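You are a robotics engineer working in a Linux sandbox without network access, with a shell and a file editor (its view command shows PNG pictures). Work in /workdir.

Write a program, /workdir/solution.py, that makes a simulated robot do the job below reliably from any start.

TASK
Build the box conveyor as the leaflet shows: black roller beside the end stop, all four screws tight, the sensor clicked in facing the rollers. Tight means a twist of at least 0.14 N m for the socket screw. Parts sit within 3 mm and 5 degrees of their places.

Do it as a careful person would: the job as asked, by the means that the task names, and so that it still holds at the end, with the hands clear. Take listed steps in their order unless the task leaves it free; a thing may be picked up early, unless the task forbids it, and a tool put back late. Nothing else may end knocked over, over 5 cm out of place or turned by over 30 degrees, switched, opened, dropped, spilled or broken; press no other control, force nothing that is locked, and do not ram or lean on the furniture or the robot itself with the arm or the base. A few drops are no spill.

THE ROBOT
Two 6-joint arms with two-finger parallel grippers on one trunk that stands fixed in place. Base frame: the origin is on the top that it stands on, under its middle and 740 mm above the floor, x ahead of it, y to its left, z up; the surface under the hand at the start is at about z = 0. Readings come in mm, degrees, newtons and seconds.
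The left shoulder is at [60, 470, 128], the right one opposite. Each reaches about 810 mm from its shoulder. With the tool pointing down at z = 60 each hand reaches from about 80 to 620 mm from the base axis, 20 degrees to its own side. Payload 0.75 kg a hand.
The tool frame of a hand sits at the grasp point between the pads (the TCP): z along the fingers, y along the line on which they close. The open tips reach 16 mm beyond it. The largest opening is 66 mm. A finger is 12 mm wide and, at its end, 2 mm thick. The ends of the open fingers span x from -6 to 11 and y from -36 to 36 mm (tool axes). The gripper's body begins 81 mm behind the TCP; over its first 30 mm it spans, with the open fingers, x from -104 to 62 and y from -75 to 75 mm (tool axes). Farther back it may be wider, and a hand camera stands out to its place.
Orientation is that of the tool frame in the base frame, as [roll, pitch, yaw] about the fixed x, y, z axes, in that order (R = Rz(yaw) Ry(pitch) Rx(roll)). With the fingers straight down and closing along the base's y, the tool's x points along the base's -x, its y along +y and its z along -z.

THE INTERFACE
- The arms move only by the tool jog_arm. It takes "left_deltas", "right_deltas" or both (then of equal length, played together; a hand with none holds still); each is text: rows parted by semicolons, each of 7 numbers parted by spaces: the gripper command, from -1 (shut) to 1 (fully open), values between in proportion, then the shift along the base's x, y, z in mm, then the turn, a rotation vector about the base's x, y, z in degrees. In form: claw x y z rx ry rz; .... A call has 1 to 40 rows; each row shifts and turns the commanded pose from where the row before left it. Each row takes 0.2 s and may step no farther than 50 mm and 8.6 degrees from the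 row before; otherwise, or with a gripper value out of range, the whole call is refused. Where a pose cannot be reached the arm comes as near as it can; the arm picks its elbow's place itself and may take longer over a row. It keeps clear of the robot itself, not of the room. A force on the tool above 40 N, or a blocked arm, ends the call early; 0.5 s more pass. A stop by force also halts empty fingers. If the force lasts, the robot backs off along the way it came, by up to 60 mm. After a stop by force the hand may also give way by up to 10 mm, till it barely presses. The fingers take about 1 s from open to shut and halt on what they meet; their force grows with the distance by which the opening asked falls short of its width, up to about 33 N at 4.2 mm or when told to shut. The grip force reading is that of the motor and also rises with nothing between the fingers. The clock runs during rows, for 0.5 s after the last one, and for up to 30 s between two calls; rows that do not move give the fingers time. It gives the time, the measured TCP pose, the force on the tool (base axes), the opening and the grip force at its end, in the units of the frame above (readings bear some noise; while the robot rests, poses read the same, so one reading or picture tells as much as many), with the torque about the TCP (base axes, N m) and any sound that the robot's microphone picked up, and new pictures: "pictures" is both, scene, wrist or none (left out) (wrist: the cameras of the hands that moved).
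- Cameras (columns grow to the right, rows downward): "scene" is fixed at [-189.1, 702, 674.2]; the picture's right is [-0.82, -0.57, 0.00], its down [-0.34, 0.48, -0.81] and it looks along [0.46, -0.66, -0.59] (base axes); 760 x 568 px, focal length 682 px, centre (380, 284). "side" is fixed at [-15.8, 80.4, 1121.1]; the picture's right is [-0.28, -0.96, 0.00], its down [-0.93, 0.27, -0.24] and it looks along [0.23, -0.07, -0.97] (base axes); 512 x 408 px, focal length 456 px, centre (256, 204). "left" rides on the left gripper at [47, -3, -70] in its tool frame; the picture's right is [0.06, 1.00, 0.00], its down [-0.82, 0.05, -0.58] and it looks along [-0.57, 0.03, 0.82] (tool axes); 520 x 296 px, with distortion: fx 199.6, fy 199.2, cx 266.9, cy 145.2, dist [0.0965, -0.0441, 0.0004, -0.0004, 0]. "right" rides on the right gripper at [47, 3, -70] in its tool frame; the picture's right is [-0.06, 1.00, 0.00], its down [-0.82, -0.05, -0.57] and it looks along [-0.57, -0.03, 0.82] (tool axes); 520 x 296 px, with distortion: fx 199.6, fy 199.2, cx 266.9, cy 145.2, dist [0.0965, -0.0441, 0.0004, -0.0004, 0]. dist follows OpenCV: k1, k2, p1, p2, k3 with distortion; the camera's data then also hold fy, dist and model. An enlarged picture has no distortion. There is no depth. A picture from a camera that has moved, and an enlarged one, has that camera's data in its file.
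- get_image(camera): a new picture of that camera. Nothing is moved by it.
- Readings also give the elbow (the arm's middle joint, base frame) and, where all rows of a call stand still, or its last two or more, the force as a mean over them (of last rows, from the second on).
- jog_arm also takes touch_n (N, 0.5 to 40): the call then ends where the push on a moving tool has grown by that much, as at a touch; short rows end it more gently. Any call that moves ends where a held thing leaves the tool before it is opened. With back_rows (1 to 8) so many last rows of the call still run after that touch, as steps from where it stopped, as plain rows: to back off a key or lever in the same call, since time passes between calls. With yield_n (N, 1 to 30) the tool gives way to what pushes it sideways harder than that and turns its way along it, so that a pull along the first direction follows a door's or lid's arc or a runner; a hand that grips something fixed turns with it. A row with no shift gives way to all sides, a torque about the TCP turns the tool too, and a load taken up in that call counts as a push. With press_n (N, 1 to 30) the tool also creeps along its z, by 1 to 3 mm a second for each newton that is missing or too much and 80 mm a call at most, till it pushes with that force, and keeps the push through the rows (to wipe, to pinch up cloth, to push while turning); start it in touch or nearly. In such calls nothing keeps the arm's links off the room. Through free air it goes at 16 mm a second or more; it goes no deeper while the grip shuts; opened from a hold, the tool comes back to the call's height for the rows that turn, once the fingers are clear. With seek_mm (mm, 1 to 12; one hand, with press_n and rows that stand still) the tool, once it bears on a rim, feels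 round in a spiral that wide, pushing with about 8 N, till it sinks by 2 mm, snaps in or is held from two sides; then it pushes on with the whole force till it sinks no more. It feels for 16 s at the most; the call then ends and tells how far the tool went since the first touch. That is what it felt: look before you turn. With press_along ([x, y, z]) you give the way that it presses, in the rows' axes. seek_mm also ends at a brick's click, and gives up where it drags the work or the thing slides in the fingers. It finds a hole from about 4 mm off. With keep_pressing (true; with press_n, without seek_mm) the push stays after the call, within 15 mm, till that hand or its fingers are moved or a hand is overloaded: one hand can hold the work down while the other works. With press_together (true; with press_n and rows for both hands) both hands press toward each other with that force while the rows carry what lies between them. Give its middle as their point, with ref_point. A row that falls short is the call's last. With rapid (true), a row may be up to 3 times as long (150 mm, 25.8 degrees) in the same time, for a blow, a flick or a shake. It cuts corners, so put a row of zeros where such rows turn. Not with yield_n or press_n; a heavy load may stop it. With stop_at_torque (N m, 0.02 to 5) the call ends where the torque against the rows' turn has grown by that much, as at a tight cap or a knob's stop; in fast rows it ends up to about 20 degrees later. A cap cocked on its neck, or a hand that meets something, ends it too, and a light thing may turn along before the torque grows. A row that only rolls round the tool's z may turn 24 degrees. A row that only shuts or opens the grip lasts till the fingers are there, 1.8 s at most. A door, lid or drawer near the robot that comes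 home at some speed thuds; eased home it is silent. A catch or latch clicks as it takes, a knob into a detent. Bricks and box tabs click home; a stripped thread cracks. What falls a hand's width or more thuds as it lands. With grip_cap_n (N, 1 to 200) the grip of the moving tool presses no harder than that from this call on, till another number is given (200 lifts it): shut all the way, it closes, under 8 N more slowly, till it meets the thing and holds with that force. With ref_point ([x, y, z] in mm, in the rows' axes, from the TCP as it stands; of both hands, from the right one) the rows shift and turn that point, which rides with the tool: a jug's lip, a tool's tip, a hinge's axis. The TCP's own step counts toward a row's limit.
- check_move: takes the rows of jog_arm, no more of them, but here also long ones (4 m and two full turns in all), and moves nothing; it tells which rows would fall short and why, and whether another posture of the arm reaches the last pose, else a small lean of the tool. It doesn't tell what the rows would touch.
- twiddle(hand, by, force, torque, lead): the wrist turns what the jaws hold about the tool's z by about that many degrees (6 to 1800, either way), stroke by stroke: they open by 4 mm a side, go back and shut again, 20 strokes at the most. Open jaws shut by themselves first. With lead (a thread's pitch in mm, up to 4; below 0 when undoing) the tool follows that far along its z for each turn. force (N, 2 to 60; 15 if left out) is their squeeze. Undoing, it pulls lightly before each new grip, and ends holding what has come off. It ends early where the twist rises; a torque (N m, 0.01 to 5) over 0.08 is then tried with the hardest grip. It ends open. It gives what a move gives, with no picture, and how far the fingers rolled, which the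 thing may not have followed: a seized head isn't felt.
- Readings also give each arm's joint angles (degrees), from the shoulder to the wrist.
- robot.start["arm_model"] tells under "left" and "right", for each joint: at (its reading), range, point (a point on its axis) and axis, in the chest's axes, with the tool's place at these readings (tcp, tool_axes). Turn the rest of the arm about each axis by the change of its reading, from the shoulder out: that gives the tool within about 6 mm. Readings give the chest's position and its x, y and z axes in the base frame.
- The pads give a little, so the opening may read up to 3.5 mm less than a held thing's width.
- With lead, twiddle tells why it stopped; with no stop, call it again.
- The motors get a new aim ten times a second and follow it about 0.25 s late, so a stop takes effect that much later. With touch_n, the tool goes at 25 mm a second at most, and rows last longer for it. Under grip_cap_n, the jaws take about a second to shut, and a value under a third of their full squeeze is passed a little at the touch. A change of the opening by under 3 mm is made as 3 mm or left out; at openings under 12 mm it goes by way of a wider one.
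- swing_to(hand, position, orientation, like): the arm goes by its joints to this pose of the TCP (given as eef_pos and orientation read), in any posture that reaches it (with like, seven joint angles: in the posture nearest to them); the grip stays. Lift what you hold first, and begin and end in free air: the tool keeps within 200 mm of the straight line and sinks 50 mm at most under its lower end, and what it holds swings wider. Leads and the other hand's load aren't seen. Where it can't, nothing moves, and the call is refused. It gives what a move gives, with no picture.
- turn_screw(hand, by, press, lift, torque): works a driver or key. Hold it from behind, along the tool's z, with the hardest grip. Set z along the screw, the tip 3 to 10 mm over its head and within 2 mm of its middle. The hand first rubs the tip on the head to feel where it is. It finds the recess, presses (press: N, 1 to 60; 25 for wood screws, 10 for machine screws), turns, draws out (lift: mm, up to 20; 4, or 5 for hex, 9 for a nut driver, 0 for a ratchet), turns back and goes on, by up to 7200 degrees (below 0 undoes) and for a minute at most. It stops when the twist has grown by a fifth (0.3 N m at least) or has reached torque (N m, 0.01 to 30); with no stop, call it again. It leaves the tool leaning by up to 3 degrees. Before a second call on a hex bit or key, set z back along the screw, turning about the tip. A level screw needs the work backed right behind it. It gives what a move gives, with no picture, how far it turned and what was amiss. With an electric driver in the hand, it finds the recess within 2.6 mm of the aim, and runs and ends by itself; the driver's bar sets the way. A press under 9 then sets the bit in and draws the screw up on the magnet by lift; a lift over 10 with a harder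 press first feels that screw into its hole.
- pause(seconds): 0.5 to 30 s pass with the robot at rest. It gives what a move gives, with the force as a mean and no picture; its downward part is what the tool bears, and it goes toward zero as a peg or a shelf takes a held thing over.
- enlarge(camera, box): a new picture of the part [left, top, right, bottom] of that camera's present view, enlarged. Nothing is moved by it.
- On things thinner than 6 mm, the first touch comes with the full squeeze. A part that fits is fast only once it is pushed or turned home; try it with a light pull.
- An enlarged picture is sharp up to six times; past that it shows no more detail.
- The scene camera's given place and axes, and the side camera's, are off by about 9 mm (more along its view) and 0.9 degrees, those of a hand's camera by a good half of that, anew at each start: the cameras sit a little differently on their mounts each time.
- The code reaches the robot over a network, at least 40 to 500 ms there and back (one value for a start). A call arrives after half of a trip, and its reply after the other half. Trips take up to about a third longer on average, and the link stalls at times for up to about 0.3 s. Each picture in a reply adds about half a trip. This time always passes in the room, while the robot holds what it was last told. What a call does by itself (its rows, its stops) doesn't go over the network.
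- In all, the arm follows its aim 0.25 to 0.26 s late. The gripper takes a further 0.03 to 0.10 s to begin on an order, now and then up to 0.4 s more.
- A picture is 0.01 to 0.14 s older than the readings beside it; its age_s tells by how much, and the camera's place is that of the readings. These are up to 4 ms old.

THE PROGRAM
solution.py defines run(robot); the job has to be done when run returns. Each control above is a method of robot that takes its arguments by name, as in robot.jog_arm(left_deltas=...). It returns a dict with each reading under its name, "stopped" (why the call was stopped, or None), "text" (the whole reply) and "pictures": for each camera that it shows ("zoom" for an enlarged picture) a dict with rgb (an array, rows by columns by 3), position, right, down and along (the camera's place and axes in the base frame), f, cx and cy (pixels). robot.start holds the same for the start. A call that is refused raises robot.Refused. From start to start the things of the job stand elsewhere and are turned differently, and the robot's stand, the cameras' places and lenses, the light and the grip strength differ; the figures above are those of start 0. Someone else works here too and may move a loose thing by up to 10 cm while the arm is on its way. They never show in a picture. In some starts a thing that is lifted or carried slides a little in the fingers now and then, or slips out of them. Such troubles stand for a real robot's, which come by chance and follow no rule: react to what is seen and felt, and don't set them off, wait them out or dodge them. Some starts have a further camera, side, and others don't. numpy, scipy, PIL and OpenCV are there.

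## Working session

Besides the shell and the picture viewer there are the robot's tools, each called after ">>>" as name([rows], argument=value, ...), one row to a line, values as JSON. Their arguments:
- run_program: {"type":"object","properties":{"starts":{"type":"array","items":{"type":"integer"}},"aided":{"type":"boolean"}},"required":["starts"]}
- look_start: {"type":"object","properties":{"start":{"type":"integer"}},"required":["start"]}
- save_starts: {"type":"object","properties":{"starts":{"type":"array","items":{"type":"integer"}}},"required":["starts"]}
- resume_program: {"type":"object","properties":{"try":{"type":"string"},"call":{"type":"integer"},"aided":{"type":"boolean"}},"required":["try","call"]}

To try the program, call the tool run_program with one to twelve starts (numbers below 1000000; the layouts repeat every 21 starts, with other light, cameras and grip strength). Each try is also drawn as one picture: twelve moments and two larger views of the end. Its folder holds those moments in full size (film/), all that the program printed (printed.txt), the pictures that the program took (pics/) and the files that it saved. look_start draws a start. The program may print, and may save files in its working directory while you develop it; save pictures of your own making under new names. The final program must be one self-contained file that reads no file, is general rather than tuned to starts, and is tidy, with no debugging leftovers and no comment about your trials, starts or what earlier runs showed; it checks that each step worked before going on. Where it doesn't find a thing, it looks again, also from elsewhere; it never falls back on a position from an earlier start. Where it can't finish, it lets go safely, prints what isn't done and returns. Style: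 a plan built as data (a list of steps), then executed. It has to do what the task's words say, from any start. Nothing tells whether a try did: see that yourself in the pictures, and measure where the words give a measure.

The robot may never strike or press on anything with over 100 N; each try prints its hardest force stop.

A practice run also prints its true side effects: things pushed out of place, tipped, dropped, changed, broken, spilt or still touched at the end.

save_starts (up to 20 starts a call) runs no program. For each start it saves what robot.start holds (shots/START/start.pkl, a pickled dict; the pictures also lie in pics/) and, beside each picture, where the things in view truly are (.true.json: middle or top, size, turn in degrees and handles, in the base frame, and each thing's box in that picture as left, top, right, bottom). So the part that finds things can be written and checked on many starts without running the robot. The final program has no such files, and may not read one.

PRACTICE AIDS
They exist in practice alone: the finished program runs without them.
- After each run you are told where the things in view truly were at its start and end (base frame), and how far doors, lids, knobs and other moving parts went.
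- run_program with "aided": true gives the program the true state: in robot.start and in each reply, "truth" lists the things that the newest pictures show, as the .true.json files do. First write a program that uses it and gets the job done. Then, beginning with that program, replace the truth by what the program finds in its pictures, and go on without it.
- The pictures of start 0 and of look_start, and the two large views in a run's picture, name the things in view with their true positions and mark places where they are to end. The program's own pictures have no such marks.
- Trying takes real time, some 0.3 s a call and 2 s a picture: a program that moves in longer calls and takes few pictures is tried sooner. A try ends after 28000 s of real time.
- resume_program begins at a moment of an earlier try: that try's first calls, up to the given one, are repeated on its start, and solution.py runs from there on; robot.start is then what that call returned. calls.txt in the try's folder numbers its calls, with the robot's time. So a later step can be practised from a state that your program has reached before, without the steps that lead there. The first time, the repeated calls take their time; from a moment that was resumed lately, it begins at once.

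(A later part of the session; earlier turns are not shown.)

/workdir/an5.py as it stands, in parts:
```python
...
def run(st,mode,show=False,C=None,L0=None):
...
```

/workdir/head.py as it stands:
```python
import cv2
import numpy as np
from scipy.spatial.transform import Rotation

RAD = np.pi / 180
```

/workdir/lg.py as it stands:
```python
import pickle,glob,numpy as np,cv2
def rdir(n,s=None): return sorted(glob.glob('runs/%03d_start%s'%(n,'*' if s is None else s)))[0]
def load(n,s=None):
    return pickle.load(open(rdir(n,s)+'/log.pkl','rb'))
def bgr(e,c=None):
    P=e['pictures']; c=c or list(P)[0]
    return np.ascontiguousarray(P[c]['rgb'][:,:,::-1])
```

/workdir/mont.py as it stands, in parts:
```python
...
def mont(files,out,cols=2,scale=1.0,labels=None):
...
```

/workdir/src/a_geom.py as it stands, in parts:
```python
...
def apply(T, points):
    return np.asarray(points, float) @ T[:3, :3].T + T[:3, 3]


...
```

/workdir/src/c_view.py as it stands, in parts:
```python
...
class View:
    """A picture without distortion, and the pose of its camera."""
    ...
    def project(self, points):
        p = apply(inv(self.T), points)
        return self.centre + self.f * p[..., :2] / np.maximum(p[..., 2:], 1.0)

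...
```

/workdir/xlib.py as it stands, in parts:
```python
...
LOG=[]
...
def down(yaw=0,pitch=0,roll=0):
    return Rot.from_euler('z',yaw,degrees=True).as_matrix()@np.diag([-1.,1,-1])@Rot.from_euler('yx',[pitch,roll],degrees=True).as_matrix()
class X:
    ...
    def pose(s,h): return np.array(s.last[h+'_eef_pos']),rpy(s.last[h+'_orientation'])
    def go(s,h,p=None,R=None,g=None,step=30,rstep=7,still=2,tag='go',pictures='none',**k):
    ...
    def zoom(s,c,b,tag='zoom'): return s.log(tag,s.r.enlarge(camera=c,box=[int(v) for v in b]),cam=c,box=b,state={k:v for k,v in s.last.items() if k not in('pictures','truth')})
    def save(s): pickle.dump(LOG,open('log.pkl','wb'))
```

```bash
cd /workdir && cat an3.py an4.py an5.py bund.py an6.py body.py
```

```text
from fr0 import *
import sys
P=dict(P0,VB=61.5,NC=6,SO=17,SV=96.5,SU=25.5,SH=59,PH=9,EP=17,BZ=10)
S=frame_shape(P)
def fmask(rgb):
    g=cv2.GaussianBlur(rgb.max(2).astype(np.float32),(0,0),1)
    m=cv2.morphologyEx((g<45).astype(np.uint8),cv2.MORPH_OPEN,np.ones((7,7)))
    n,l=cv2.connectedComponents(m); b=np.unique(np.r_[l[-1],l[:,0],l[:,-1]]); m=np.isin(l,b[b>0])
    return cv2.dilate(m.astype(np.uint8),np.ones((7,7)))>0
def mkview(e):
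    p=undist(list(e['pictures'].values())[0]); v=View(p); v.blind=fmask(v.rgb)|p.get('blind',False); return v
def tool(st,h): return pose(st[h+'_eef_pos'],Rotation.from_euler('xyz',st[h+'_orientation'],degrees=True).as_matrix())
TF=shift(303,-65,0)@turn(z=-89.5)
def acquire(v,Tt,E0,rng,n=12,sg=(5,5,5,2.5,2.5,2)):
    # E: true tool = Tt@E ; frame as seen with nominal camera = Tt E^-1 Tt^-1 TF
    best=None
    for k in range(n):
        E=E0@twist(rng.normal(size=6)*sg*(k>0))
        G=Tt@inv(E)@inv(Tt)@TF; A=adjoint(inv(G)@Tt)
        f=Fit(S,[v],G,A@spread(*sg)@A.T*2,widths=(12,7,4,2,1))
        if best is None or f.share*f.support**.5>best.share*best.support**.5: best=f
    return best
if __name__=='__main__':
  for st in (2,23,44):
    L=load(6,st); rng=np.random.default_rng(0); out=[]; E0={'left':np.eye(4),'right':np.eye(4)}
    for i,e in enumerate(L):
        if e['tag'] not in('cal','stair','cpic'): continue
        h=e['cam']; v=mkview(e); Tt=tool(e['state'],h)
        f=acquire(v,Tt,E0[h],rng,n=8 if e['tag']!='stair' else 3)
        E=inv(Tt)@TF@inv(f.T)@Tt
        if f.share>.55: E0[h]=E
        out.append(dict(i=i,h=h,tag=e['tag'],Tt=Tt,E=E,T=f.T,share=f.share,info=f.information,q=e['state'][h+'_joint angles']))
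        if st==23: print(i,h,e['tag'],Tt[:3,3],np.array(e['state'][h+'_joint angles'])[[0,1,3,4,5,6]],gap_to(Tt,Tt@E),'%.2f %d'%(f.share,f.count))
    pickle.dump(out,open('cal%d.pkl'%st,'wb'))
from an3 import *
from kin import Kin
from scipy.optimize import least_squares
def chain(K,q):
    R=np.eye(3); t=np.zeros(3); P=[];A=[]
    for i in range(6):
        P.append(R@K.pt[i]+t); A.append(R@K.ax[i]); Ri=rot(K.ax[i]*(q[i]-K.at[i])); t=t+R@(K.pt[i]-Ri@K.pt[i]); R=R@Ri
    return np.array(P),np.array(A),pose(R@K.p0+t,R@K.R0)
def feats(K,q):
    P,A,T=chain(K,q); g=np.array([0,0,-1.])
    pts=[(2,P[2],0.6),(3,P[4],0.7),(5,apply(T,[0,0,-110]),0.7)]
    tau=np.zeros(6)
    for j in range(6):
        for l,p,m in pts:
            if l>j or l==5: tau[j]+=m*9.81*np.cross(p-P[j],g)@A[j]/1000
    return tau,P,A,T
def true_tool(K,q,x,mode):
    tau,P,A,T0=feats(K,q)
    dq=x[:6].copy()
    if mode>=1: dq[1:5]+=x[12:16]*tau[1:5]
    if mode>=2: dq[3:5]+=x[16:18]*np.tanh(tau[3:5]/.05)
    if mode>=3: dq+=x[18:24]*np.radians(q-K.at)
    T=chain(K,q+dq)[2]
    if mode>=4: T=shift(*(x[24]*unit(P[2]-P[1])+x[25]*unit(P[4]-P[2])))@twist(x[26:32]*[1,1,1,.1,.1,.1])@T
    return inv(T0)@T@twist(x[6:12])
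def run(st,modes,show=False,C=None):
    L0=load(6,st)[0]; C=C or pickle.load(open('cal%d.pkl'%st,'rb'))
    C=[c for c in C if c['share']>.66 and c['tag']!='stair']
    K={h:Kin(L0,h) for h in('left','right')}
    for c in C:
        c['qq']=K[c['h']].ik(c['Tt'][:3,3],c['Tt'][:3,:3],np.array(c['q'])[K[c['h']].k])
        cov=np.linalg.inv(c['info']+1e-6*np.eye(6)); A=adjoint(inv(c['T'])@c['Tt']); cov=cov*2+A@spread(.2,.2,.2,.07,.07,.07)@A.T
        c['W']=np.linalg.cholesky(np.linalg.inv(cov)).T
    N=32; sg=np.r_[[2]*6,4,4,4,.6,.6,.6,[1]*4,1,1,[1]*6,2,2,[2]*6]
    for mode in modes:
        def res(x,raw=False):
            F=TF@twist(np.r_[x[0],x[1],0,0,0,x[2]]); r=[]
            for c in C:
                xx=x[3:3+N] if c['h']=='left' else x[3+N:]
                E=true_tool(K[c['h']],c['qq'],xx,mode)
                G=c['Tt']@inv(E)@inv(c['Tt'])@F
                d=untwist(inv(c['T'])@G)
                r.append(gap_to(c['Tt']@E,F@inv(c['T'])@c['Tt']) if raw else c['W']@d)
            return np.array(r) if raw else np.r_[np.ravel(r),x[3:]/np.r_[sg,sg]]
        s=least_squares(res,np.zeros(3+2*N),loss='soft_l1',max_nfev=12)
        r=res(s.x,True); print(st,mode,'cost %.0f'%s.cost,len(C),'mad',np.median(np.abs(r),0)*1.48,s.x[:3])
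        if show: print(s.x[3:3+N]);print(s.x[3+N:])
    return s,C,r
if __name__=='__main__':
    run(23,[0,1,2,3,4],True)
    run(44,[0,1,2,3],True)
from an4 import *
def design(K,q,Tt,mode):
    tau,P,A,T=feats(K,q)
    J=np.vstack([np.cross(A,T[:3,3]-P).T*RAD,A.T]); R=Tt[:3,:3]
    M=np.zeros((6,6)); M[:3,:3]=M[3:,3:]=R
    cols=[J,M]; sg=[[3]*6,[4,4,4,.7,.7,.7]]
    if 'g' in mode: cols.append((J*tau)[:,1:5]); sg.append([2]*4)
    if 'b' in mode: cols.append((J*np.tanh(tau/.03))[:,3:5]); sg.append([2]*2)
    if 's' in mode: cols.append(J*np.radians(q-K.at)); sg.append([2]*6)
    if 'c' in mode: cols+= [J*np.sin(np.radians(q)),J*np.cos(np.radians(q))]; sg.append([2]*12)
    if 'l' in mode: cols.append(np.c_[np.r_[unit(P[2]-P[1]),0,0,0],np.r_[unit(P[4]-P[2]),0,0,0]]); sg.append([2]*2)
    if 'a' in mode:
        for j in range(6):
            B=np.linalg.svd(K.ax[j][None])[2][1:]; Rj=np.eye(3)
            for i in range(j): Rj=Rj@rot(K.ax[i]*(q[i]-K.at[i]))
            a=B@Rj.T; cols.append(np.vstack([np.cross(a,T[:3,3]-P[j]).T*RAD,a.T])); cols.append(np.vstack([a.T,0*a.T])); sg.append([1,1,2,2])
    return np.hstack(cols),np.concatenate(sg)
def run(st,mode,show=False,C=None,L0=None):
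    L0=L0 or load(6,st)[0]; C=C or pickle.load(open('cal%d.pkl'%st,'rb'))
    C=[c for c in C if c['share']>.68 and c['tag']!='stair']
    K={h:Kin(L0,h) for h in('left','right')}
    D=[];Y=[];W=[]
    for c in C:
        Tt=c['Tt']; q=K[c['h']].ik(Tt[:3,3],Tt[:3,:3],np.array(c['q'])[K[c['h']].k]); c['qq']=q
        d,sg=design(K[c['h']],q,Tt,mode); z=0*d
        A=adjoint(pose(TF[:3,3]-Tt[:3,3],TF[:3,:3]))
        D.append(np.hstack([-A[:,[0,1,2,5]],d,z] if c['h']=='left' else [-A[:,[0,1,2,5]],z,d])); Y.append(gap_to(Tt,Tt@c['E']))
        cov=A@np.linalg.inv(c['info']+1e-6*np.eye(6))@A.T*2+spread(.2,.2,.2,.07,.07,.07)
        W.append(np.linalg.cholesky(np.linalg.inv(cov)).T)
    D=np.array(D);Y=np.array(Y);W=np.array(W); sg=np.r_[20,20,3,5,sg,sg]; w=np.ones(len(C))
    for it in range(15):
        a=(W@D*w[:,None,None]).reshape(-1,len(sg)); b=(np.einsum('nij,nj->ni',W,Y)*w[:,None]).ravel()
        x=np.linalg.solve(a.T@a+np.diag(sg**-2.),a.T@b); r=Y-D@x
        m=np.linalg.norm(np.einsum('nij,nj->ni',W,r),axis=1); w=1/np.sqrt(1+(m/max(3,np.median(m)))**2)
    n=(len(sg)-4)//2
    print(st,mode,len(C),'m %.1f'%np.median(m),'mad',np.median(np.abs(r),0)*1.48,x[:4])
    if show: print(x[4:4+n]);print(x[4+n:])
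    return C,r,m
if __name__=='__main__':
  for st in (23,44,2):
    for mode in ['','g','gb','gs','gc','ga','gal','gcal']: run(st,mode,mode in('g',))
from dev import *
def bundle(make,P,names,items,widths=(2,1.5,1.2,1,1),layer='plain',blockers=(),sig=2.0):
    """items: dicts with views (list), T, cover(optional), guess"""
    P=dict(P); P0=dict(P)
    for width in widths:
        S=make(P); rows=np.array(S.rows)
        dR=np.array([(np.array(make(dict(P,**{n:P[n]+.01})).rows)[:,:6]-rows[:,:6])/.01 for n in names])
        n=len(names); H=np.eye(n)/sig**2; g=np.array([P0[k]-P[k] for k in names])/sig**2; back=[]; sh=[]
        for it in items:
            Hp=np.zeros((6+n,6+n)); gp=np.zeros(6+n); sup=cnt=1e-6
            for v in it['views']:
                wd=width*it.get('k',1)
                m=Marks(v,S,it['T'],int(3*wd+2),it.get('blockers',blockers),layer)
                if not len(m.points): continue
                a,b=rows[:,:3],rows[:,3:6]; ab=b-a
                t=np.clip(np.einsum('prk,rk->pr',m.points[:,None]-a,ab)/(ab**2).sum(1),0,1)
                d=np.linalg.norm(a+t[...,None]*ab-m.points[:,None],axis=2); i=d.argmin(1); t=t[np.arange(len(i)),i]
                dp=dR[:,i,:3]*(1-t)[:,None]+dR[:,i,3:]*t[:,None]
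                miss,J=m.misses(it['T']); J=np.c_[J,np.einsum('npk,pk->pn',dp,J[:,:3])]
                be=m.strengths*np.exp(-.5*(miss/wd)**2); tot=be.sum(1); w=m.weights*tot/(tot+.12); mean=(be*miss).sum(1)/(tot+1e-9)
                Hp+=J.T@(J*w[:,None]); gp+=J.T@(w*mean); sup+=w.sum(); cnt+=m.weights.sum()
            pr=np.linalg.inv(it['cover']) if 'cover' in it else np.eye(6)*.01
            if 'cover' in it: gp[:6]-=pr@untwist(inv(it['guess'])@it['T'])
            A=np.linalg.inv(Hp[:6,:6]+pr); B=Hp[:6,6:]
            H+=Hp[6:,6:]-B.T@A@B; g+=gp[6:]-B.T@A@gp[:6]; back.append((A,B,gp[:6])); it['share']=sup/cnt; it['info']=Hp[:6,:6]; sh.append(sup/cnt)
        x=np.linalg.solve(H,g)
        for k,d in zip(names,x): P[k]+=d
        for it,(A,B,gp) in zip(items,back): it['T']=it['T']@twist(A@(gp-B@x))
    print('share %.3f'%np.mean(sh),' '.join('%s=%.2f'%(k,P[k]) for k in names))
    return P
from an5 import *
from bund import bundle
items=[]
for st in (23,44):
    L=load(6,st); C=pickle.load(open('cal%d.pkl'%st,'rb'))
    for c in C:
        if c['share']<.68 or c['tag']=='stair': continue
        vs=[mkview(L[c['i']])]; i=c['i']+1
        while L[i]['tag']=='czoom': vs.append(mkview(L[i])); i+=1
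        if len(vs)>1:
            items.append(dict(views=vs[1:],T=Fit(S,vs,c['T'],spread(1,1,1,.5,.5,.5),widths=(4,2,1.5)).T,k=1.5))
        items.append(dict(views=vs[:1],T=c['T'],c=c,st=st))
L=load(4); Z=[View(e['pictures']['zoom']) for e in L if e['tag']=='zoom'][11:15]
items.append(dict(views=Z,T=Fit(S,Z,twist(np.array([277.38,-60.68,12.9,.38,-.2,-89.11])),spread(3,3,3,1,1,1)).T,k=1.5))
names=[k for k in P if k not in('H',)]
for k in range(3): P=bundle(frame_shape,P,names,items,widths=(1.5,1.5,1.2,1.2) if k==0 else (1,)*5)
pickle.dump((P,[(it['T'],it['info'],it['share'],it.get('c'),it.get('st')) for it in items]),open('bund.pkl','wb'))
S=frame_shape(P)
mont([draw(v,[(S,it['T'])],1.25) for it in items[:9] if 'k' in it for v in it['views']][:6]+[draw(v,[(S,it['T'])],1) for it in items[12:15] for v in it['views']],'v/a.png',3)
def reach(h,p,R):
    w=np.array(p)-R[:,2]*200-np.array([60,470 if h=='left' else -470,128])
    return np.linalg.norm(w)
def run(robot):
    x=X(robot)
    F=np.array([303,-65,54.])
    try:
        x.go('left',[230,400,300],down())
        h='right'
        for p,yaw,boxes in [([350,-90,90],0,[[210,90,330,158],[120,60,400,220]]),([390,-90,85],0,[[200,20,330,94],[120,0,400,160]]),([300,-240,95],90,[[120,20,400,180]]),([360,-150,90],90,[[200,60,330,134],[150,0,370,125]]),([360,-200,90],60,[[200,60,330,134]])]:
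            x.go(h,p,down(yaw)); x.pic(h,'cpic')
            for b in boxes: x.zoom(h,b,'czoom')
        x.go(h,[300,-200,200],down())
        rng=np.random.default_rng(1)
        for h in('right','left'):
            n=0
            while n<30:
                p=F+[rng.uniform(-90,90),rng.uniform(-200,200),rng.uniform(50,200)]
                R=down(rng.uniform(-100,100),rng.uniform(-35,35),rng.uniform(-15,15))
                c=p+R@[47,0,-70]; a=R@[-0.4,0,0.9]; hit=c+a*(54-c[2])/a[2]
                if reach(h,p,R)>585 or abs(hit[0]-F[0])>70 or abs(hit[1]-F[1])>170 or p[0]>380: continue
                n+=1
                x.go(h,p,R,tag='cgo'); x.pic(h,'cal')
            p=F+([40,-100,70] if h=='right' else [0,130,70])
            x.go(h,p+[0,0,60],down(0)); x.go(h,p,down(0)); x.pic(h,'stair')
            for ax in range(3):
                for sg in [1]*4+[-1]*4:
                    d=[0]*6; d[ax]=sg*(2 if ax<2 else 4)
                    x.rows(h,[[1]+d],tag='st%d'%ax); x.pic(h,'stair')
            x.go(h,p+[0,0,120],down(0))
            x.go(h,[250,400*(1 if h=='left' else -1),300],down())
    finally:
        x.save()
```

```bash
cd /workdir && cat > an7.py <<'EOF'
from an5 import *
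P,items=pickle.load(open('bund.pkl','rb'))
for st in (23,44):
    C=[]
    for T,info,share,c,s in items:
        if c is None or s!=st: continue
        c=dict(c); Tt=c['Tt']; c['T']=T; c['info']=info; c['share']=share; c['E']=inv(Tt)@TF@inv(T)@Tt; C.append(c)
    for mode in ['','g','gb','gs','gc','ga','gal','gcal']: run(st,mode,mode in('g',),C=C)
EOF
python3 an7.py
```

```text
23  59 m 3.1 mad [0.62 0.45 0.51 0.14 0.23 0.08] [ 1.04  2.94 -6.01 -0.42]
23 g 59 m 2.6 mad [0.61 0.42 0.45 0.14 0.23 0.06] [ 1.63  4.28 -7.99 -0.51]
[ 1.34  1.89 -1.34 -3.8  -0.99 -2.22 -0.17 -0.89  3.76 -0.05 -0.16  0.12 -0.07  0.09 -0.29  0.32]
[ 0.83  0.97 -1.19 -2.89 -0.73  0.07 -1.15 -5.52 -6.1  -0.2   0.3   0.   -0.04  0.18  0.5   0.44]
23 gb 59 m 2.6 mad [0.58 0.39 0.42 0.13 0.23 0.06] [ 1.59  4.16 -7.82 -0.51]
23 gs 59 m 2.1 mad [0.46 0.34 0.37 0.13 0.23 0.06] [ 1.54  4.84 -7.9  -0.53]
23 gc 59 m 2.1 mad [0.43 0.28 0.38 0.12 0.22 0.07] [ 1.48  4.83 -7.6  -0.53]
23 ga 59 m 1.2 mad [0.27 0.18 0.23 0.07 0.12 0.04] [ 0.45  3.01 -4.05 -0.49]
23 gal 59 m 1.2 mad [0.26 0.18 0.23 0.07 0.12 0.04] [ 0.46  3.02 -4.06 -0.49]
23 gcal 59 m 1.1 mad [0.24 0.16 0.22 0.08 0.12 0.04] [ 0.71  3.59 -3.72 -0.5 ]
44  55 m 3.2 mad [0.65 0.51 0.71 0.12 0.24 0.06] [ 1.54  2.68 -6.15 -0.46]
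44 g 55 m 2.5 mad [0.6  0.49 0.46 0.11 0.23 0.04] [ 1.73  4.33 -8.21 -0.57]
[ 1.3   2.13 -2.04 -3.79 -0.9  -2.08 -4.09 -2.14  2.05 -0.04  0.17  0.11 -0.09  0.22 -0.29  0.23]
[ 0.82  1.21 -1.18 -2.93 -0.76 -0.08  0.88  3.34 -0.08  0.43 -0.15 -0.   -0.05  0.17  0.35  0.39]
44 gb 55 m 2.6 mad [0.58 0.47 0.44 0.12 0.23 0.04] [ 1.7   4.28 -8.09 -0.57]
44 gs 55 m 2.2 mad [0.43 0.31 0.38 0.11 0.22 0.08] [ 1.57  4.81 -7.96 -0.56]
44 gc 55 m 2.1 mad [0.45 0.3  0.4  0.09 0.21 0.08] [ 1.45  4.82 -7.63 -0.55]
44 ga 55 m 1.3 mad [0.28 0.18 0.3  0.06 0.1  0.03] [ 0.66  3.02 -3.67 -0.52]
44 gal 55 m 1.3 mad [0.28 0.18 0.3  0.06 0.1  0.03] [ 0.66  3.02 -3.69 -0.52]
44 gcal 55 m 1.3 mad [0.26 0.16 0.29 0.07 0.1  0.04] [ 1.23  3.53 -3.83 -0.54]
```

View /workdir/start0/pics/000_scene.png

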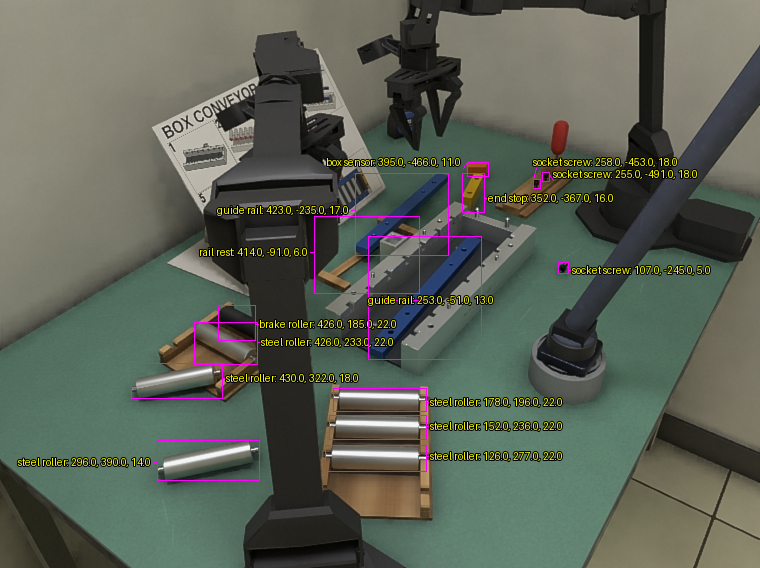

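```bash
cd /workdir && python3 mont.py v/a.png 4 0.62 $(for i in $(seq 0 19); do echo shots/$i/pics/*scene.png; done) && ls shots/1/pics && cat mont.py
```

```text
000_left.json
000_left.png
000_left.true.json
000_right.json
000_right.png
000_right.true.json
000_scene.json
000_scene.png
000_scene.true.json
000_side.json
000_side.png
000_side.true.json
import sys,cv2,numpy as np
def mont(files,out,cols=2,scale=1.0,labels=None):
    ims=[cv2.imread(f) if isinstance(f,str) else f for f in files]
    ims=[cv2.resize(i,None,fx=scale,fy=scale,interpolation=cv2.INTER_CUBIC if scale>1 else cv2.INTER_AREA) for i in ims]
    h=max(i.shape[0] for i in ims);w=max(i.shape[1] for i in ims)
    rows=(len(ims)+cols-1)//cols
    M=np.zeros((rows*h,cols*w,3),np.uint8)
    for k,i in enumerate(ims):
        i=i.copy()
        t=labels[k] if labels else (files[k] if isinstance(files[k],str) else str(k))
        cv2.putText(i,str(t)[-40:],(3,14),cv2.FONT_HERSHEY_SIMPLEX,0.45,(0,255,255),1)
        M[k//cols*h:k//cols*h+i.shape[0],k%cols*w:k%cols*w+i.shape[1]]=i
    cv2.imwrite(out,M)
if __name__=='__main__':
    mont(sys.argv[4:],sys.argv[1],int(sys.argv[2]),float(sys.argv[3]))
```

View /workdir/v/a.png

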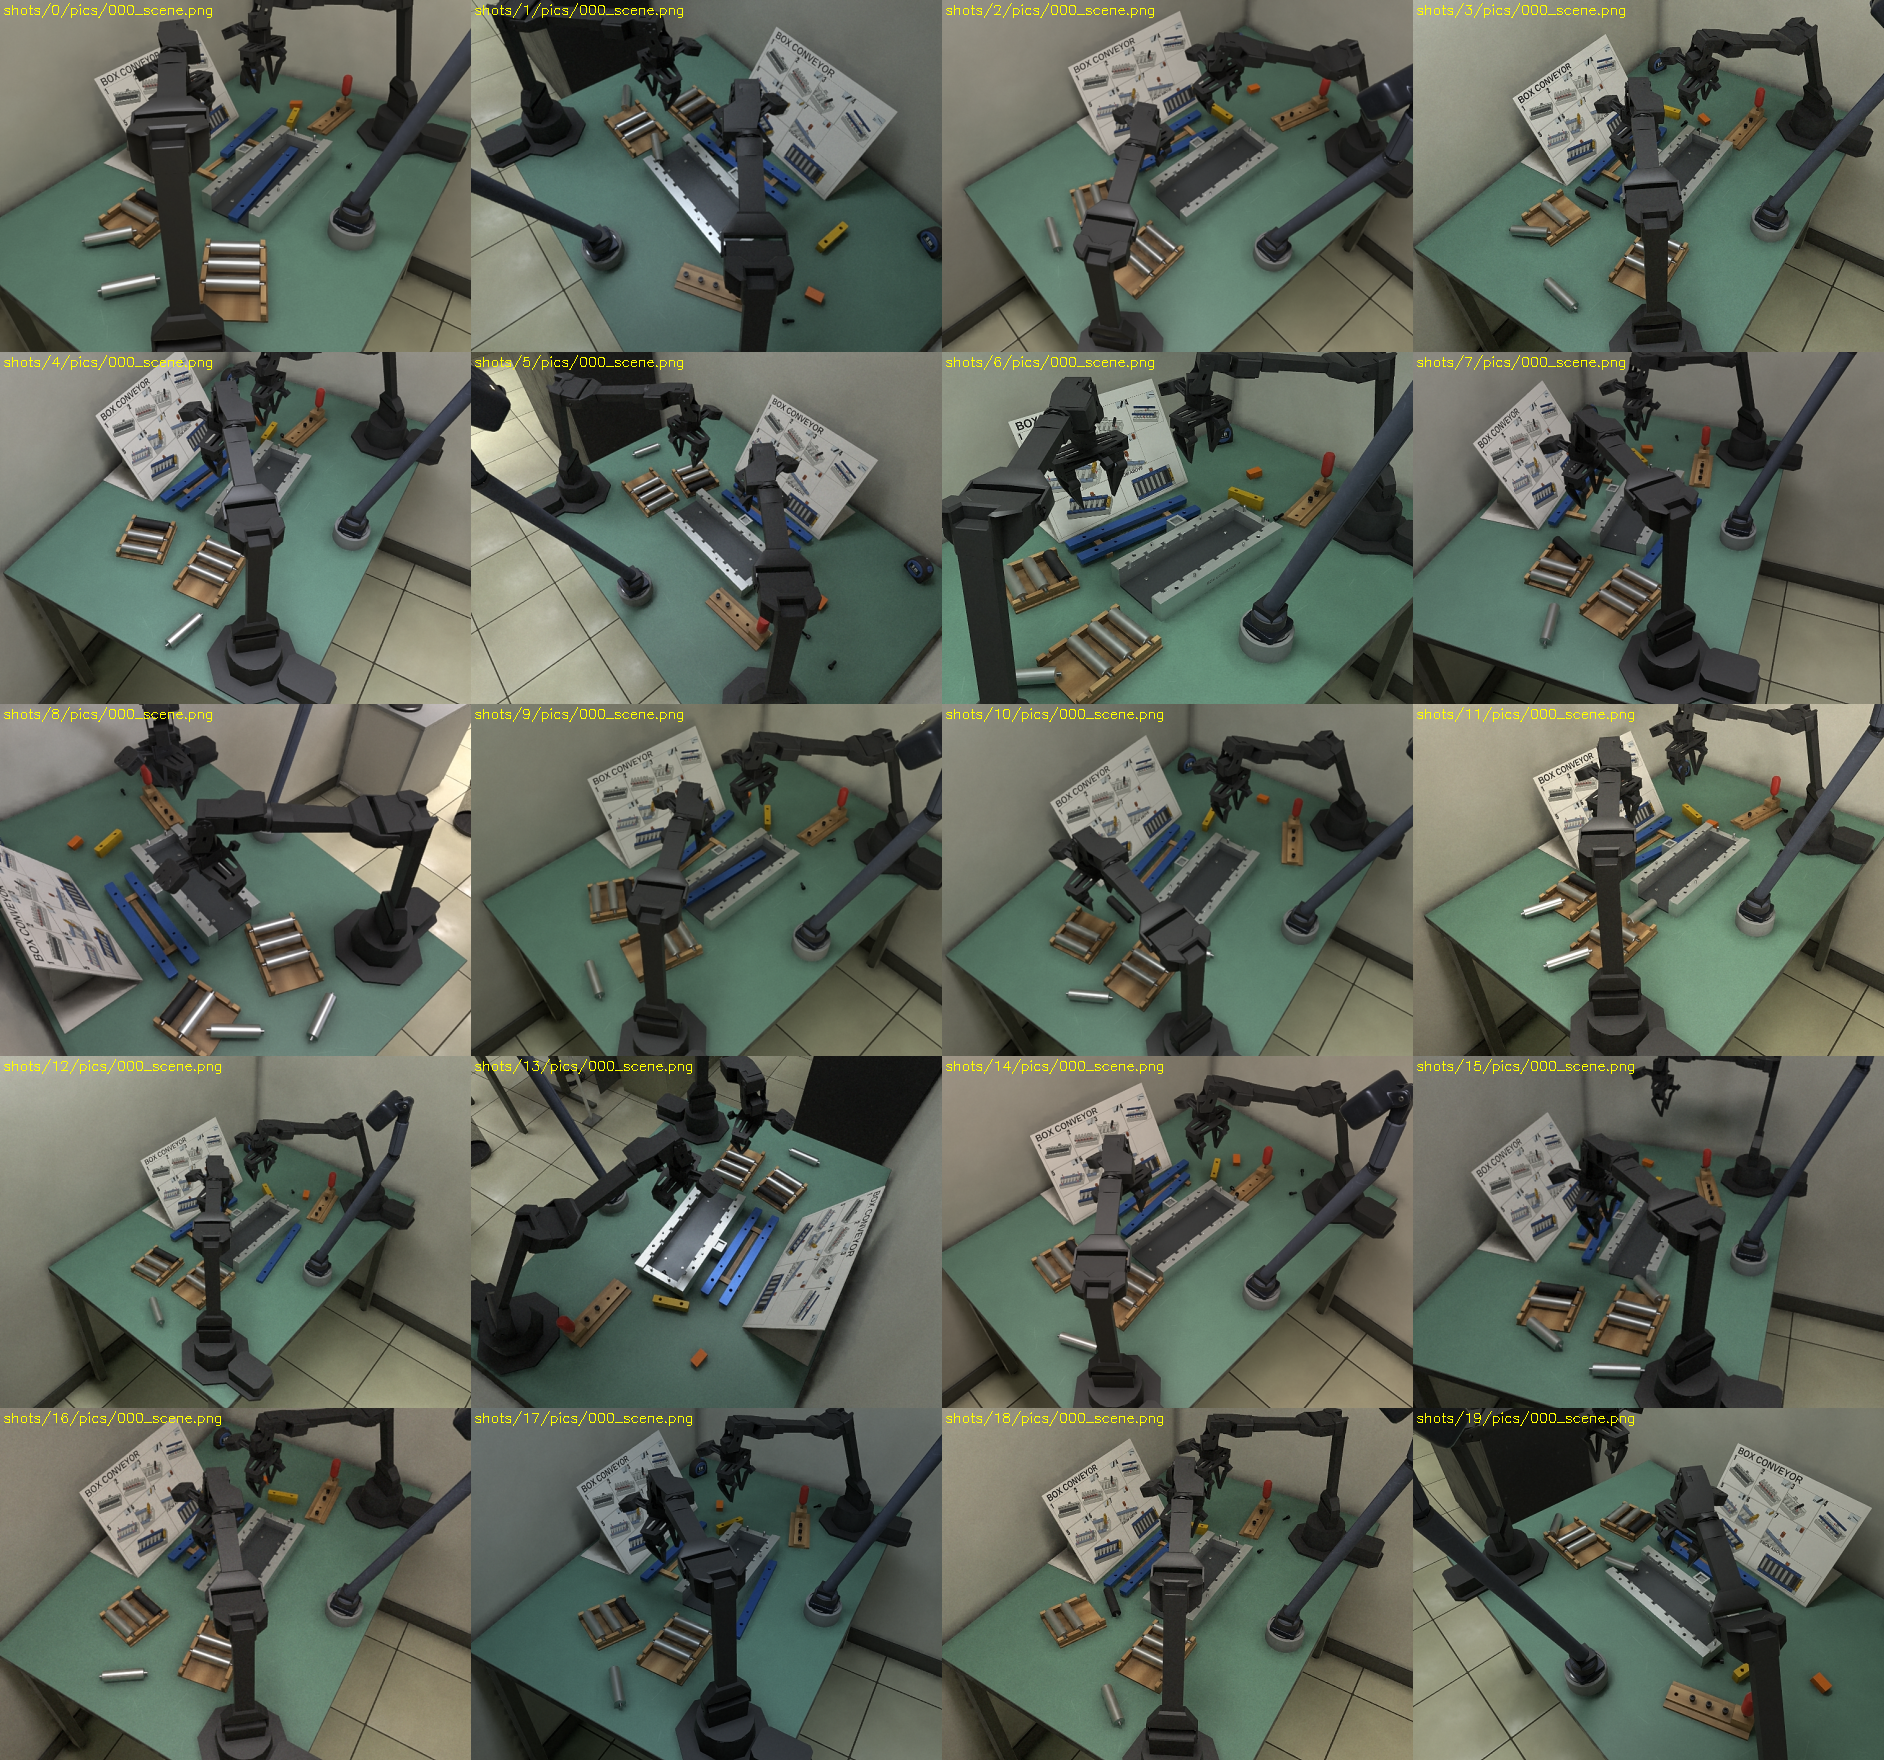

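```bash
cd /workdir && cat > body.py <<'EOF'
def run(robot):
    x=X(robot)
    try:
        S=robot.start['pictures']['scene']; c=np.array(S['position'])
        h='left'; p=np.array([300,120,200.])
        x.go('right',[250,-400,300],down())
        d=p-c; d/=np.linalg.norm(d); az=np.degrees(np.arctan2(d[1],d[0])); el=np.degrees(np.arcsin(-d[2]))
        print(az,el)
        for R,g in [(down(az,el),1),(down(az,el),-1),(down(az+90,0,el),1),(down(az+90,0,-el),1)]:
            x.go(h,p,R,g=g,still=5)
            pp,RR=x.pose(h); print(pp,RR.T@d)
            for off,w in ((-20,50),(-70,130)):
                q=pp+RR@[0,0,off]-c; u=S['cx']+S['f']*(q@S['right'])/(q@S['along']); v=S['cy']+S['f']*(q@S['down'])/(q@S['along'])
                k=w*S['f']/np.linalg.norm(q)*1.5
                x.zoom('scene',[max(u-k,0),max(v-k*.75,0),min(u+k,760),min(v+k*.75,568)],'side')
    finally:
        x.save()
EOF
cat xlib.py body.py > solution.py
```

```text
(no output)
```

>>> run_program(starts=[6])

```text
start 6: the program ran to its end; ended at 19 s after 13 calls; force stops 0; side effects: none; picture: runs/007_start6/film.png
truly, at the start (base frame, mm): steel roller middle [220.0, 376.0, 17.0], turned 140.0 degrees; steel roller middle [179.0, 274.0, 22.0], turned -86.0 degrees; steel roller middle [182.0, 226.0, 22.0], turned -86.0 degrees; steel roller middle [186.0, 179.0, 22.0], turned -86.0 degrees; steel roller middle [446.0, 285.0, 22.0], turned -99.0 degrees; steel roller middle [439.0, 238.0, 22.0], turned -99.0 degrees; brake roller middle [432.0, 190.0, 22.0], turned -99.0 degrees; guide rail middle [407.0, -30.0, 19.0], turned -96.0 degrees; guide rail middle [466.0, -36.0, 19.0], turned -96.0 degrees; end stop middle [341.0, -329.0, 16.0], turned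 -78.0 degrees; socket screw middle [244.0, -301.0, 5.0], turned -121.0 degrees; socket screw middle [235.0, -338.0, 10.0], turned 76.0 degrees; socket screw middle [215.0, -441.0, 18.0], turned -80.0 degrees; socket screw middle [222.0, -478.0, 18.0], turned -80.0 degrees; box sensor middle [418.0, -455.0, 11.0], turned -21.0 degrees; rail rest middle [436.0, -33.0, 6.0], turned -96.0 degrees
truly, at the end (base frame, mm): steel roller middle [220.0, 376.0, 17.0], turned 140.0 degrees; steel roller middle [179.0, 274.0, 22.0], turned -86.0 degrees; steel roller middle [182.0, 226.0, 22.0], turned -86.0 degrees; steel roller middle [186.0, 179.0, 22.0], turned -86.0 degrees; steel roller middle [446.0, 285.0, 22.0], turned -99.0 degrees; steel roller middle [439.0, 238.0, 22.0], turned -99.0 degrees; brake roller middle [432.0, 190.0, 22.0], turned -99.0 degrees; guide rail middle [407.0, -30.0, 19.0], turned -96.0 degrees; guide rail middle [466.0, -36.0, 19.0], turned -96.0 degrees; end stop middle [341.0, -329.0, 16.0], turned -78.0 degrees; socket screw middle [244.0, -301.0, 5.0], turned -121.0 degrees; socket screw middle [235.0, -338.0, 10.0], turned 76.0 degrees; socket screw middle [215.0, -441.0, 18.0], turned -80.0 degrees; socket screw middle [222.0, -478.0, 18.0], turned -80.0 degrees; box sensor middle [418.0, -455.0, 11.0], turned -21.0 degrees; hex driver middle [229.0, -520.0, 65.0], turned -80.0 degrees
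-32.62098780401052 33.70991642152925
[301.8 123.3 204.2] [-0.99768427 -0.04843997  0.04774585]
[301.3 122.9 203.9] [-0.99819208 -0.04246477  0.04253601]
[302.2 120.5 197.8] [ 0.07621499 -0.37769374  0.92278855]
[298.8 122.9 202.7] [ 0.03756968 -0.99600587  0.08099895]
```

```bash
cd /workdir && cat > t.py <<'EOF'
from dev import *
def tool(st,h): return pose(st[h+'_eef_pos'],Rotation.from_euler('xyz',st[h+'_orientation'],degrees=True).as_matrix())
L=load(7); Z=[e for e in L if e['tag']=='side']; out=[]
for k in (0,2,6,1,3,7):
    e=Z[k]; v=View(e['pictures']['zoom']); T=tool(e['state'],'left')
    # orthographic-like rectification on the tool plane
    w=60 if k%2==0 else 150; s=300/w; zc=-20 if k%2==0 else -80
    a,b=np.meshgrid(np.arange(600)/s-w,np.arange(600)/s-w+zc)
    pts=np.stack([0*a,a,b],-1) if k<4 else np.stack([a,0*a,b],-1)
    p=v.project(apply(T,pts)).astype(np.float32)
    im=cv2.remap(v.rgb[:,:,::-1].copy(),p[...,0],p[...,1],cv2.INTER_CUBIC); im=(255*(im/255.)**.55).astype(np.uint8)
    st=10 if k%2==0 else 25
    for g in np.arange(-300,301,st):
        x=int((g+w)*s); y=int((g+w-zc)*s)
        if 0<=x<600: im[::6,x]=(0,0,255); cv2.putText(im,str(g),(x-10,590),0,.35,(0,255,255))
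        if 0<=y<600: im[y,::6]=(0,0,255); cv2.putText(im,str(g),(2,y),0,.35,(0,255,255))
    out.append(im)
mont(out,'v/a.png',3)
EOF
python3 t.py
```

```text
(no output)
```

View /workdir/v/a.png

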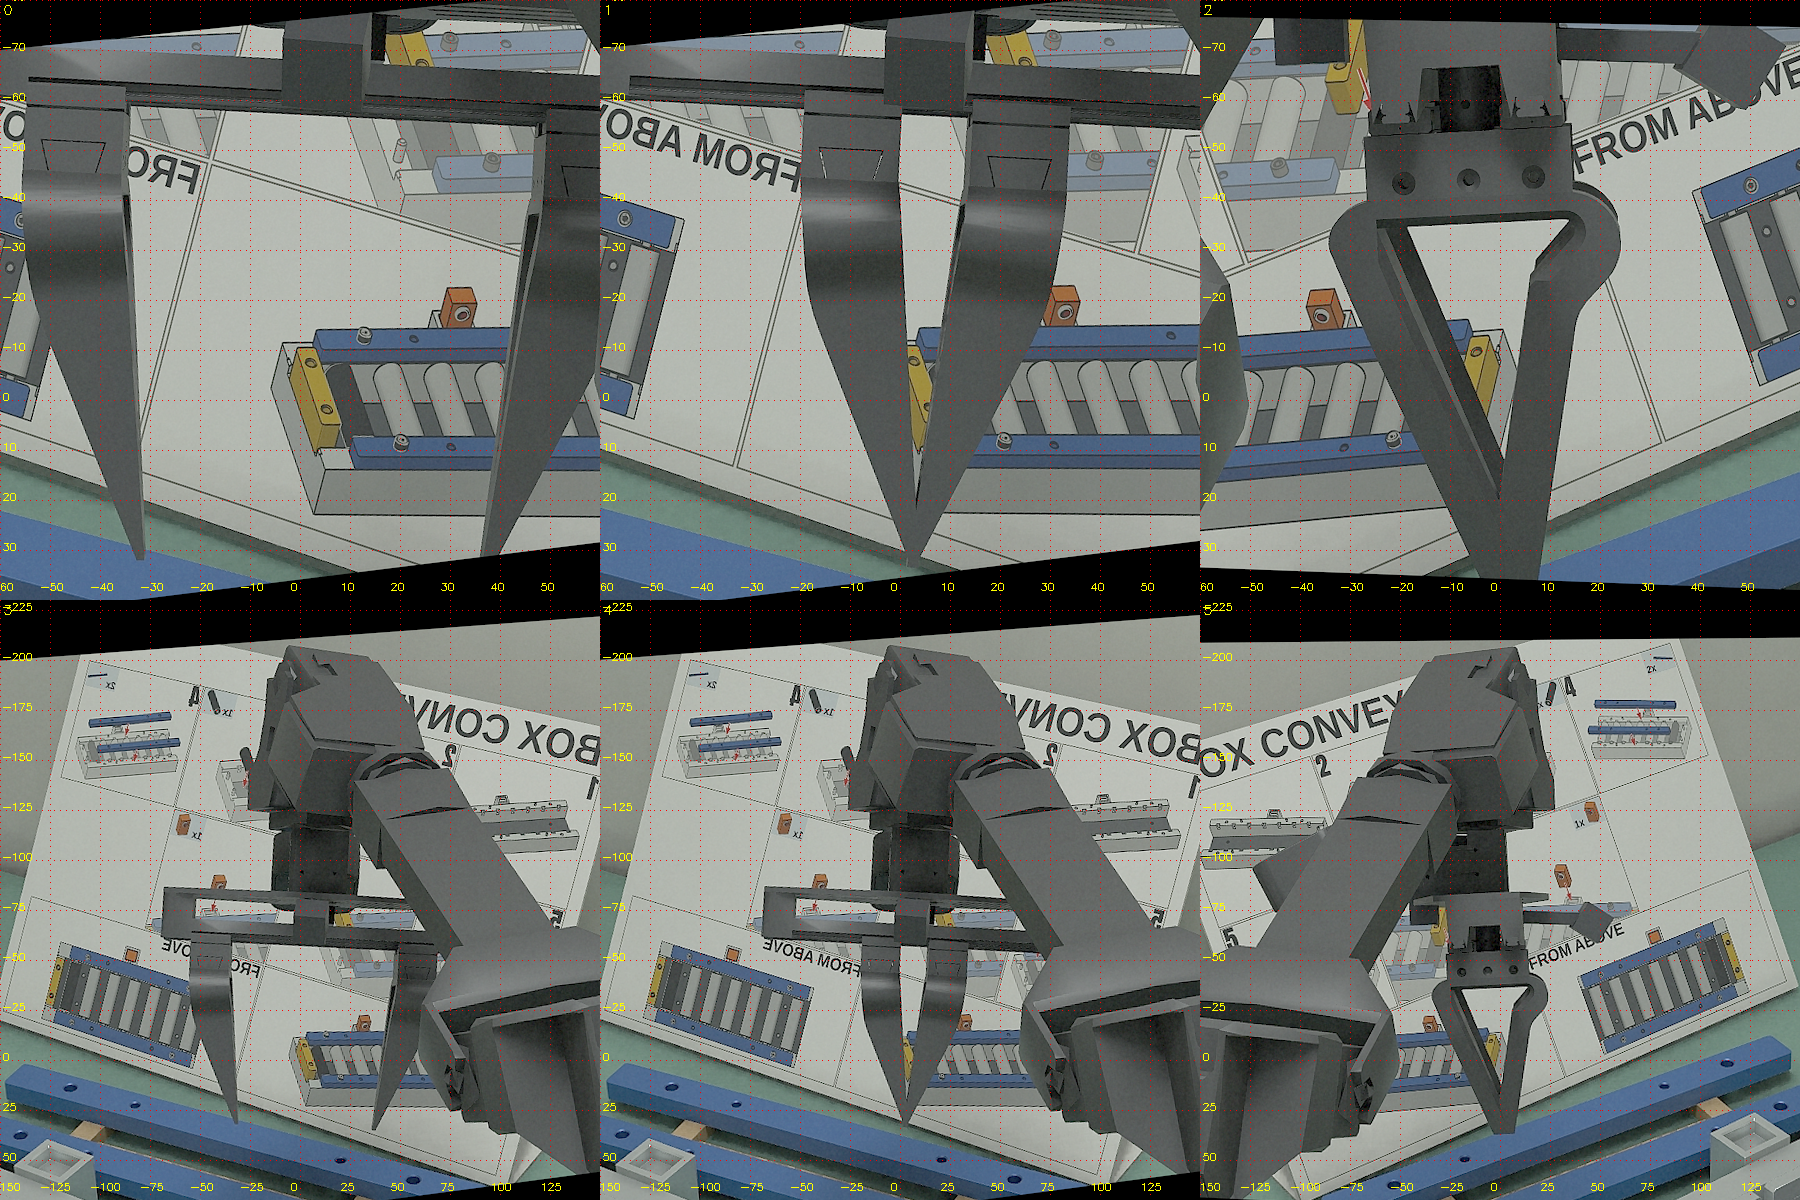

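```bash
cd /workdir && cat > body.py <<'EOF'
def reach(h,p,R):
    w=np.array(p)-R[:,2]*200-np.array([60,470 if h=='left' else -470,128])
    return np.linalg.norm(w)
def run(robot):
    x=X(robot); things=[]
    def note(r):
        for t in r.get('truth',[]):
            c=t.get('centre') or t.get('middle')
            if c is not None and not any(n==t['name'] and np.linalg.norm(np.subtract(c,cc))<5 for n,cc,_ in things): things.append((t['name'],c,t))
    def full(h,tag): note(x.zoom(h,[0,0,520,296],tag))
    try:
        note(robot.start)
        for h,s in(('left',1),('right',-1)): full(h,'first')
        for h,s in(('left',1),('right',-1)): x.go(h,[200,330*s,260],down())
        for h,s in(('left',1),('right',-1)):
            x.go(h,[140,200*s,160],down(),still=4)
            for g in (1,0,-1):
                x.go(h,g=g,still=7); full(h,'fing'); x.zoom(h,[170,70,370,184],'fingz')
            for p in [(170,230),(200,400),(380,430),(380,230),(270,60)]:
                x.go(h,[p[0],p[1]*s,250],down(0,15)); full(h,'survey')
            seen={}
            for n,c,t in list(things):
                c=np.array(c,float)
                if (c[1]>60)!=(h=='left') and n!='guide rail' or n not in('steel roller','brake roller','guide rail','end stop','socket screw','box sensor'): continue
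                if seen.get(n,0)>=(3 if n in('steel roller','socket screw') else 1) or (n=='steel roller' and c[2]==22 and seen.get(n,0)>=1): continue
                yaw=t.get('yaw',t.get('turn',0))
                if n=='end stop': yaw+=90
                yaw=(yaw+90+s*20)%180-90-s*20
                R=down(yaw); p=c+[0,0,130 if n=='socket screw' and c[1]<-330 else 70]
                if n=='guide rail': p=p+[0,s*70,20]; R=down(-s*90,20)
                if reach(h,p,R)>590 or p[0]>480 or np.hypot(p[0]-60,p[1]-470*s)<150: continue
                seen[n]=seen.get(n,0)+1
                x.go(h,[p[0],p[1],190],R,g=1); x.go(h,p,R); full(h,'close'); LOG[-1]['thing']=t
                if n in('socket screw','box sensor'): x.zoom(h,[200,20,340,100],'closez'); LOG[-1]['thing']=t
                x.go(h,[p[0],p[1],190],R,still=0)
            x.go(h,[200,330*s,260],down())
    finally:
        LOG[0]['things']=things
        x.save()
EOF
cat xlib.py body.py > solution.py; python3 -c "
import json;d=json.load(open('shots/1/pics/000_scene.true.json'));print(str(d)[:700])"
```

```text
{'time_s': 0.0, 'things': [{'name': 'steel roller', 'centre': [323.0, 443.0, 17.0], 'size': [27.0, 122.0, 27.0], 'yaw': 148.0, 'tilt': 4, 'foot_top_z': [-1.0, 35.0], 'box': [242, 136, 258, 179]}, {'name': 'steel roller', 'centre': [280.0, 334.0, 22.0], 'size': [27.0, 122.0, 27.0], 'yaw': -90.0, 'tilt': 0, 'foot_top_z': [8.0, 36.0], 'box': [231, 178, 285, 213]}, {'name': 'steel roller', 'centre': [280.0, 286.0, 22.0], 'size': [27.0, 122.0, 27.0], 'yaw': -90.0, 'tilt': 0, 'foot_top_z': [8.0, 36.0], 'box': [243, 192, 299, 228]}, {'name': 'steel roller', 'centre': [285.0, 193.0, 20.0], 'size': [27.0, 122.0, 27.0], 'yaw': 155.0, 'tilt': 0, 'foot_top_z': [6.0, 34.0], 'box': [289, 214, 311, 266]}, 
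```

```bash
cd /workdir && sed -i "s/if n=='end stop': yaw+=90/if n in('end stop','steel roller','brake roller'): yaw+=90/" body.py && cat xlib.py body.py > solution.py
```

```text
(no output)
```

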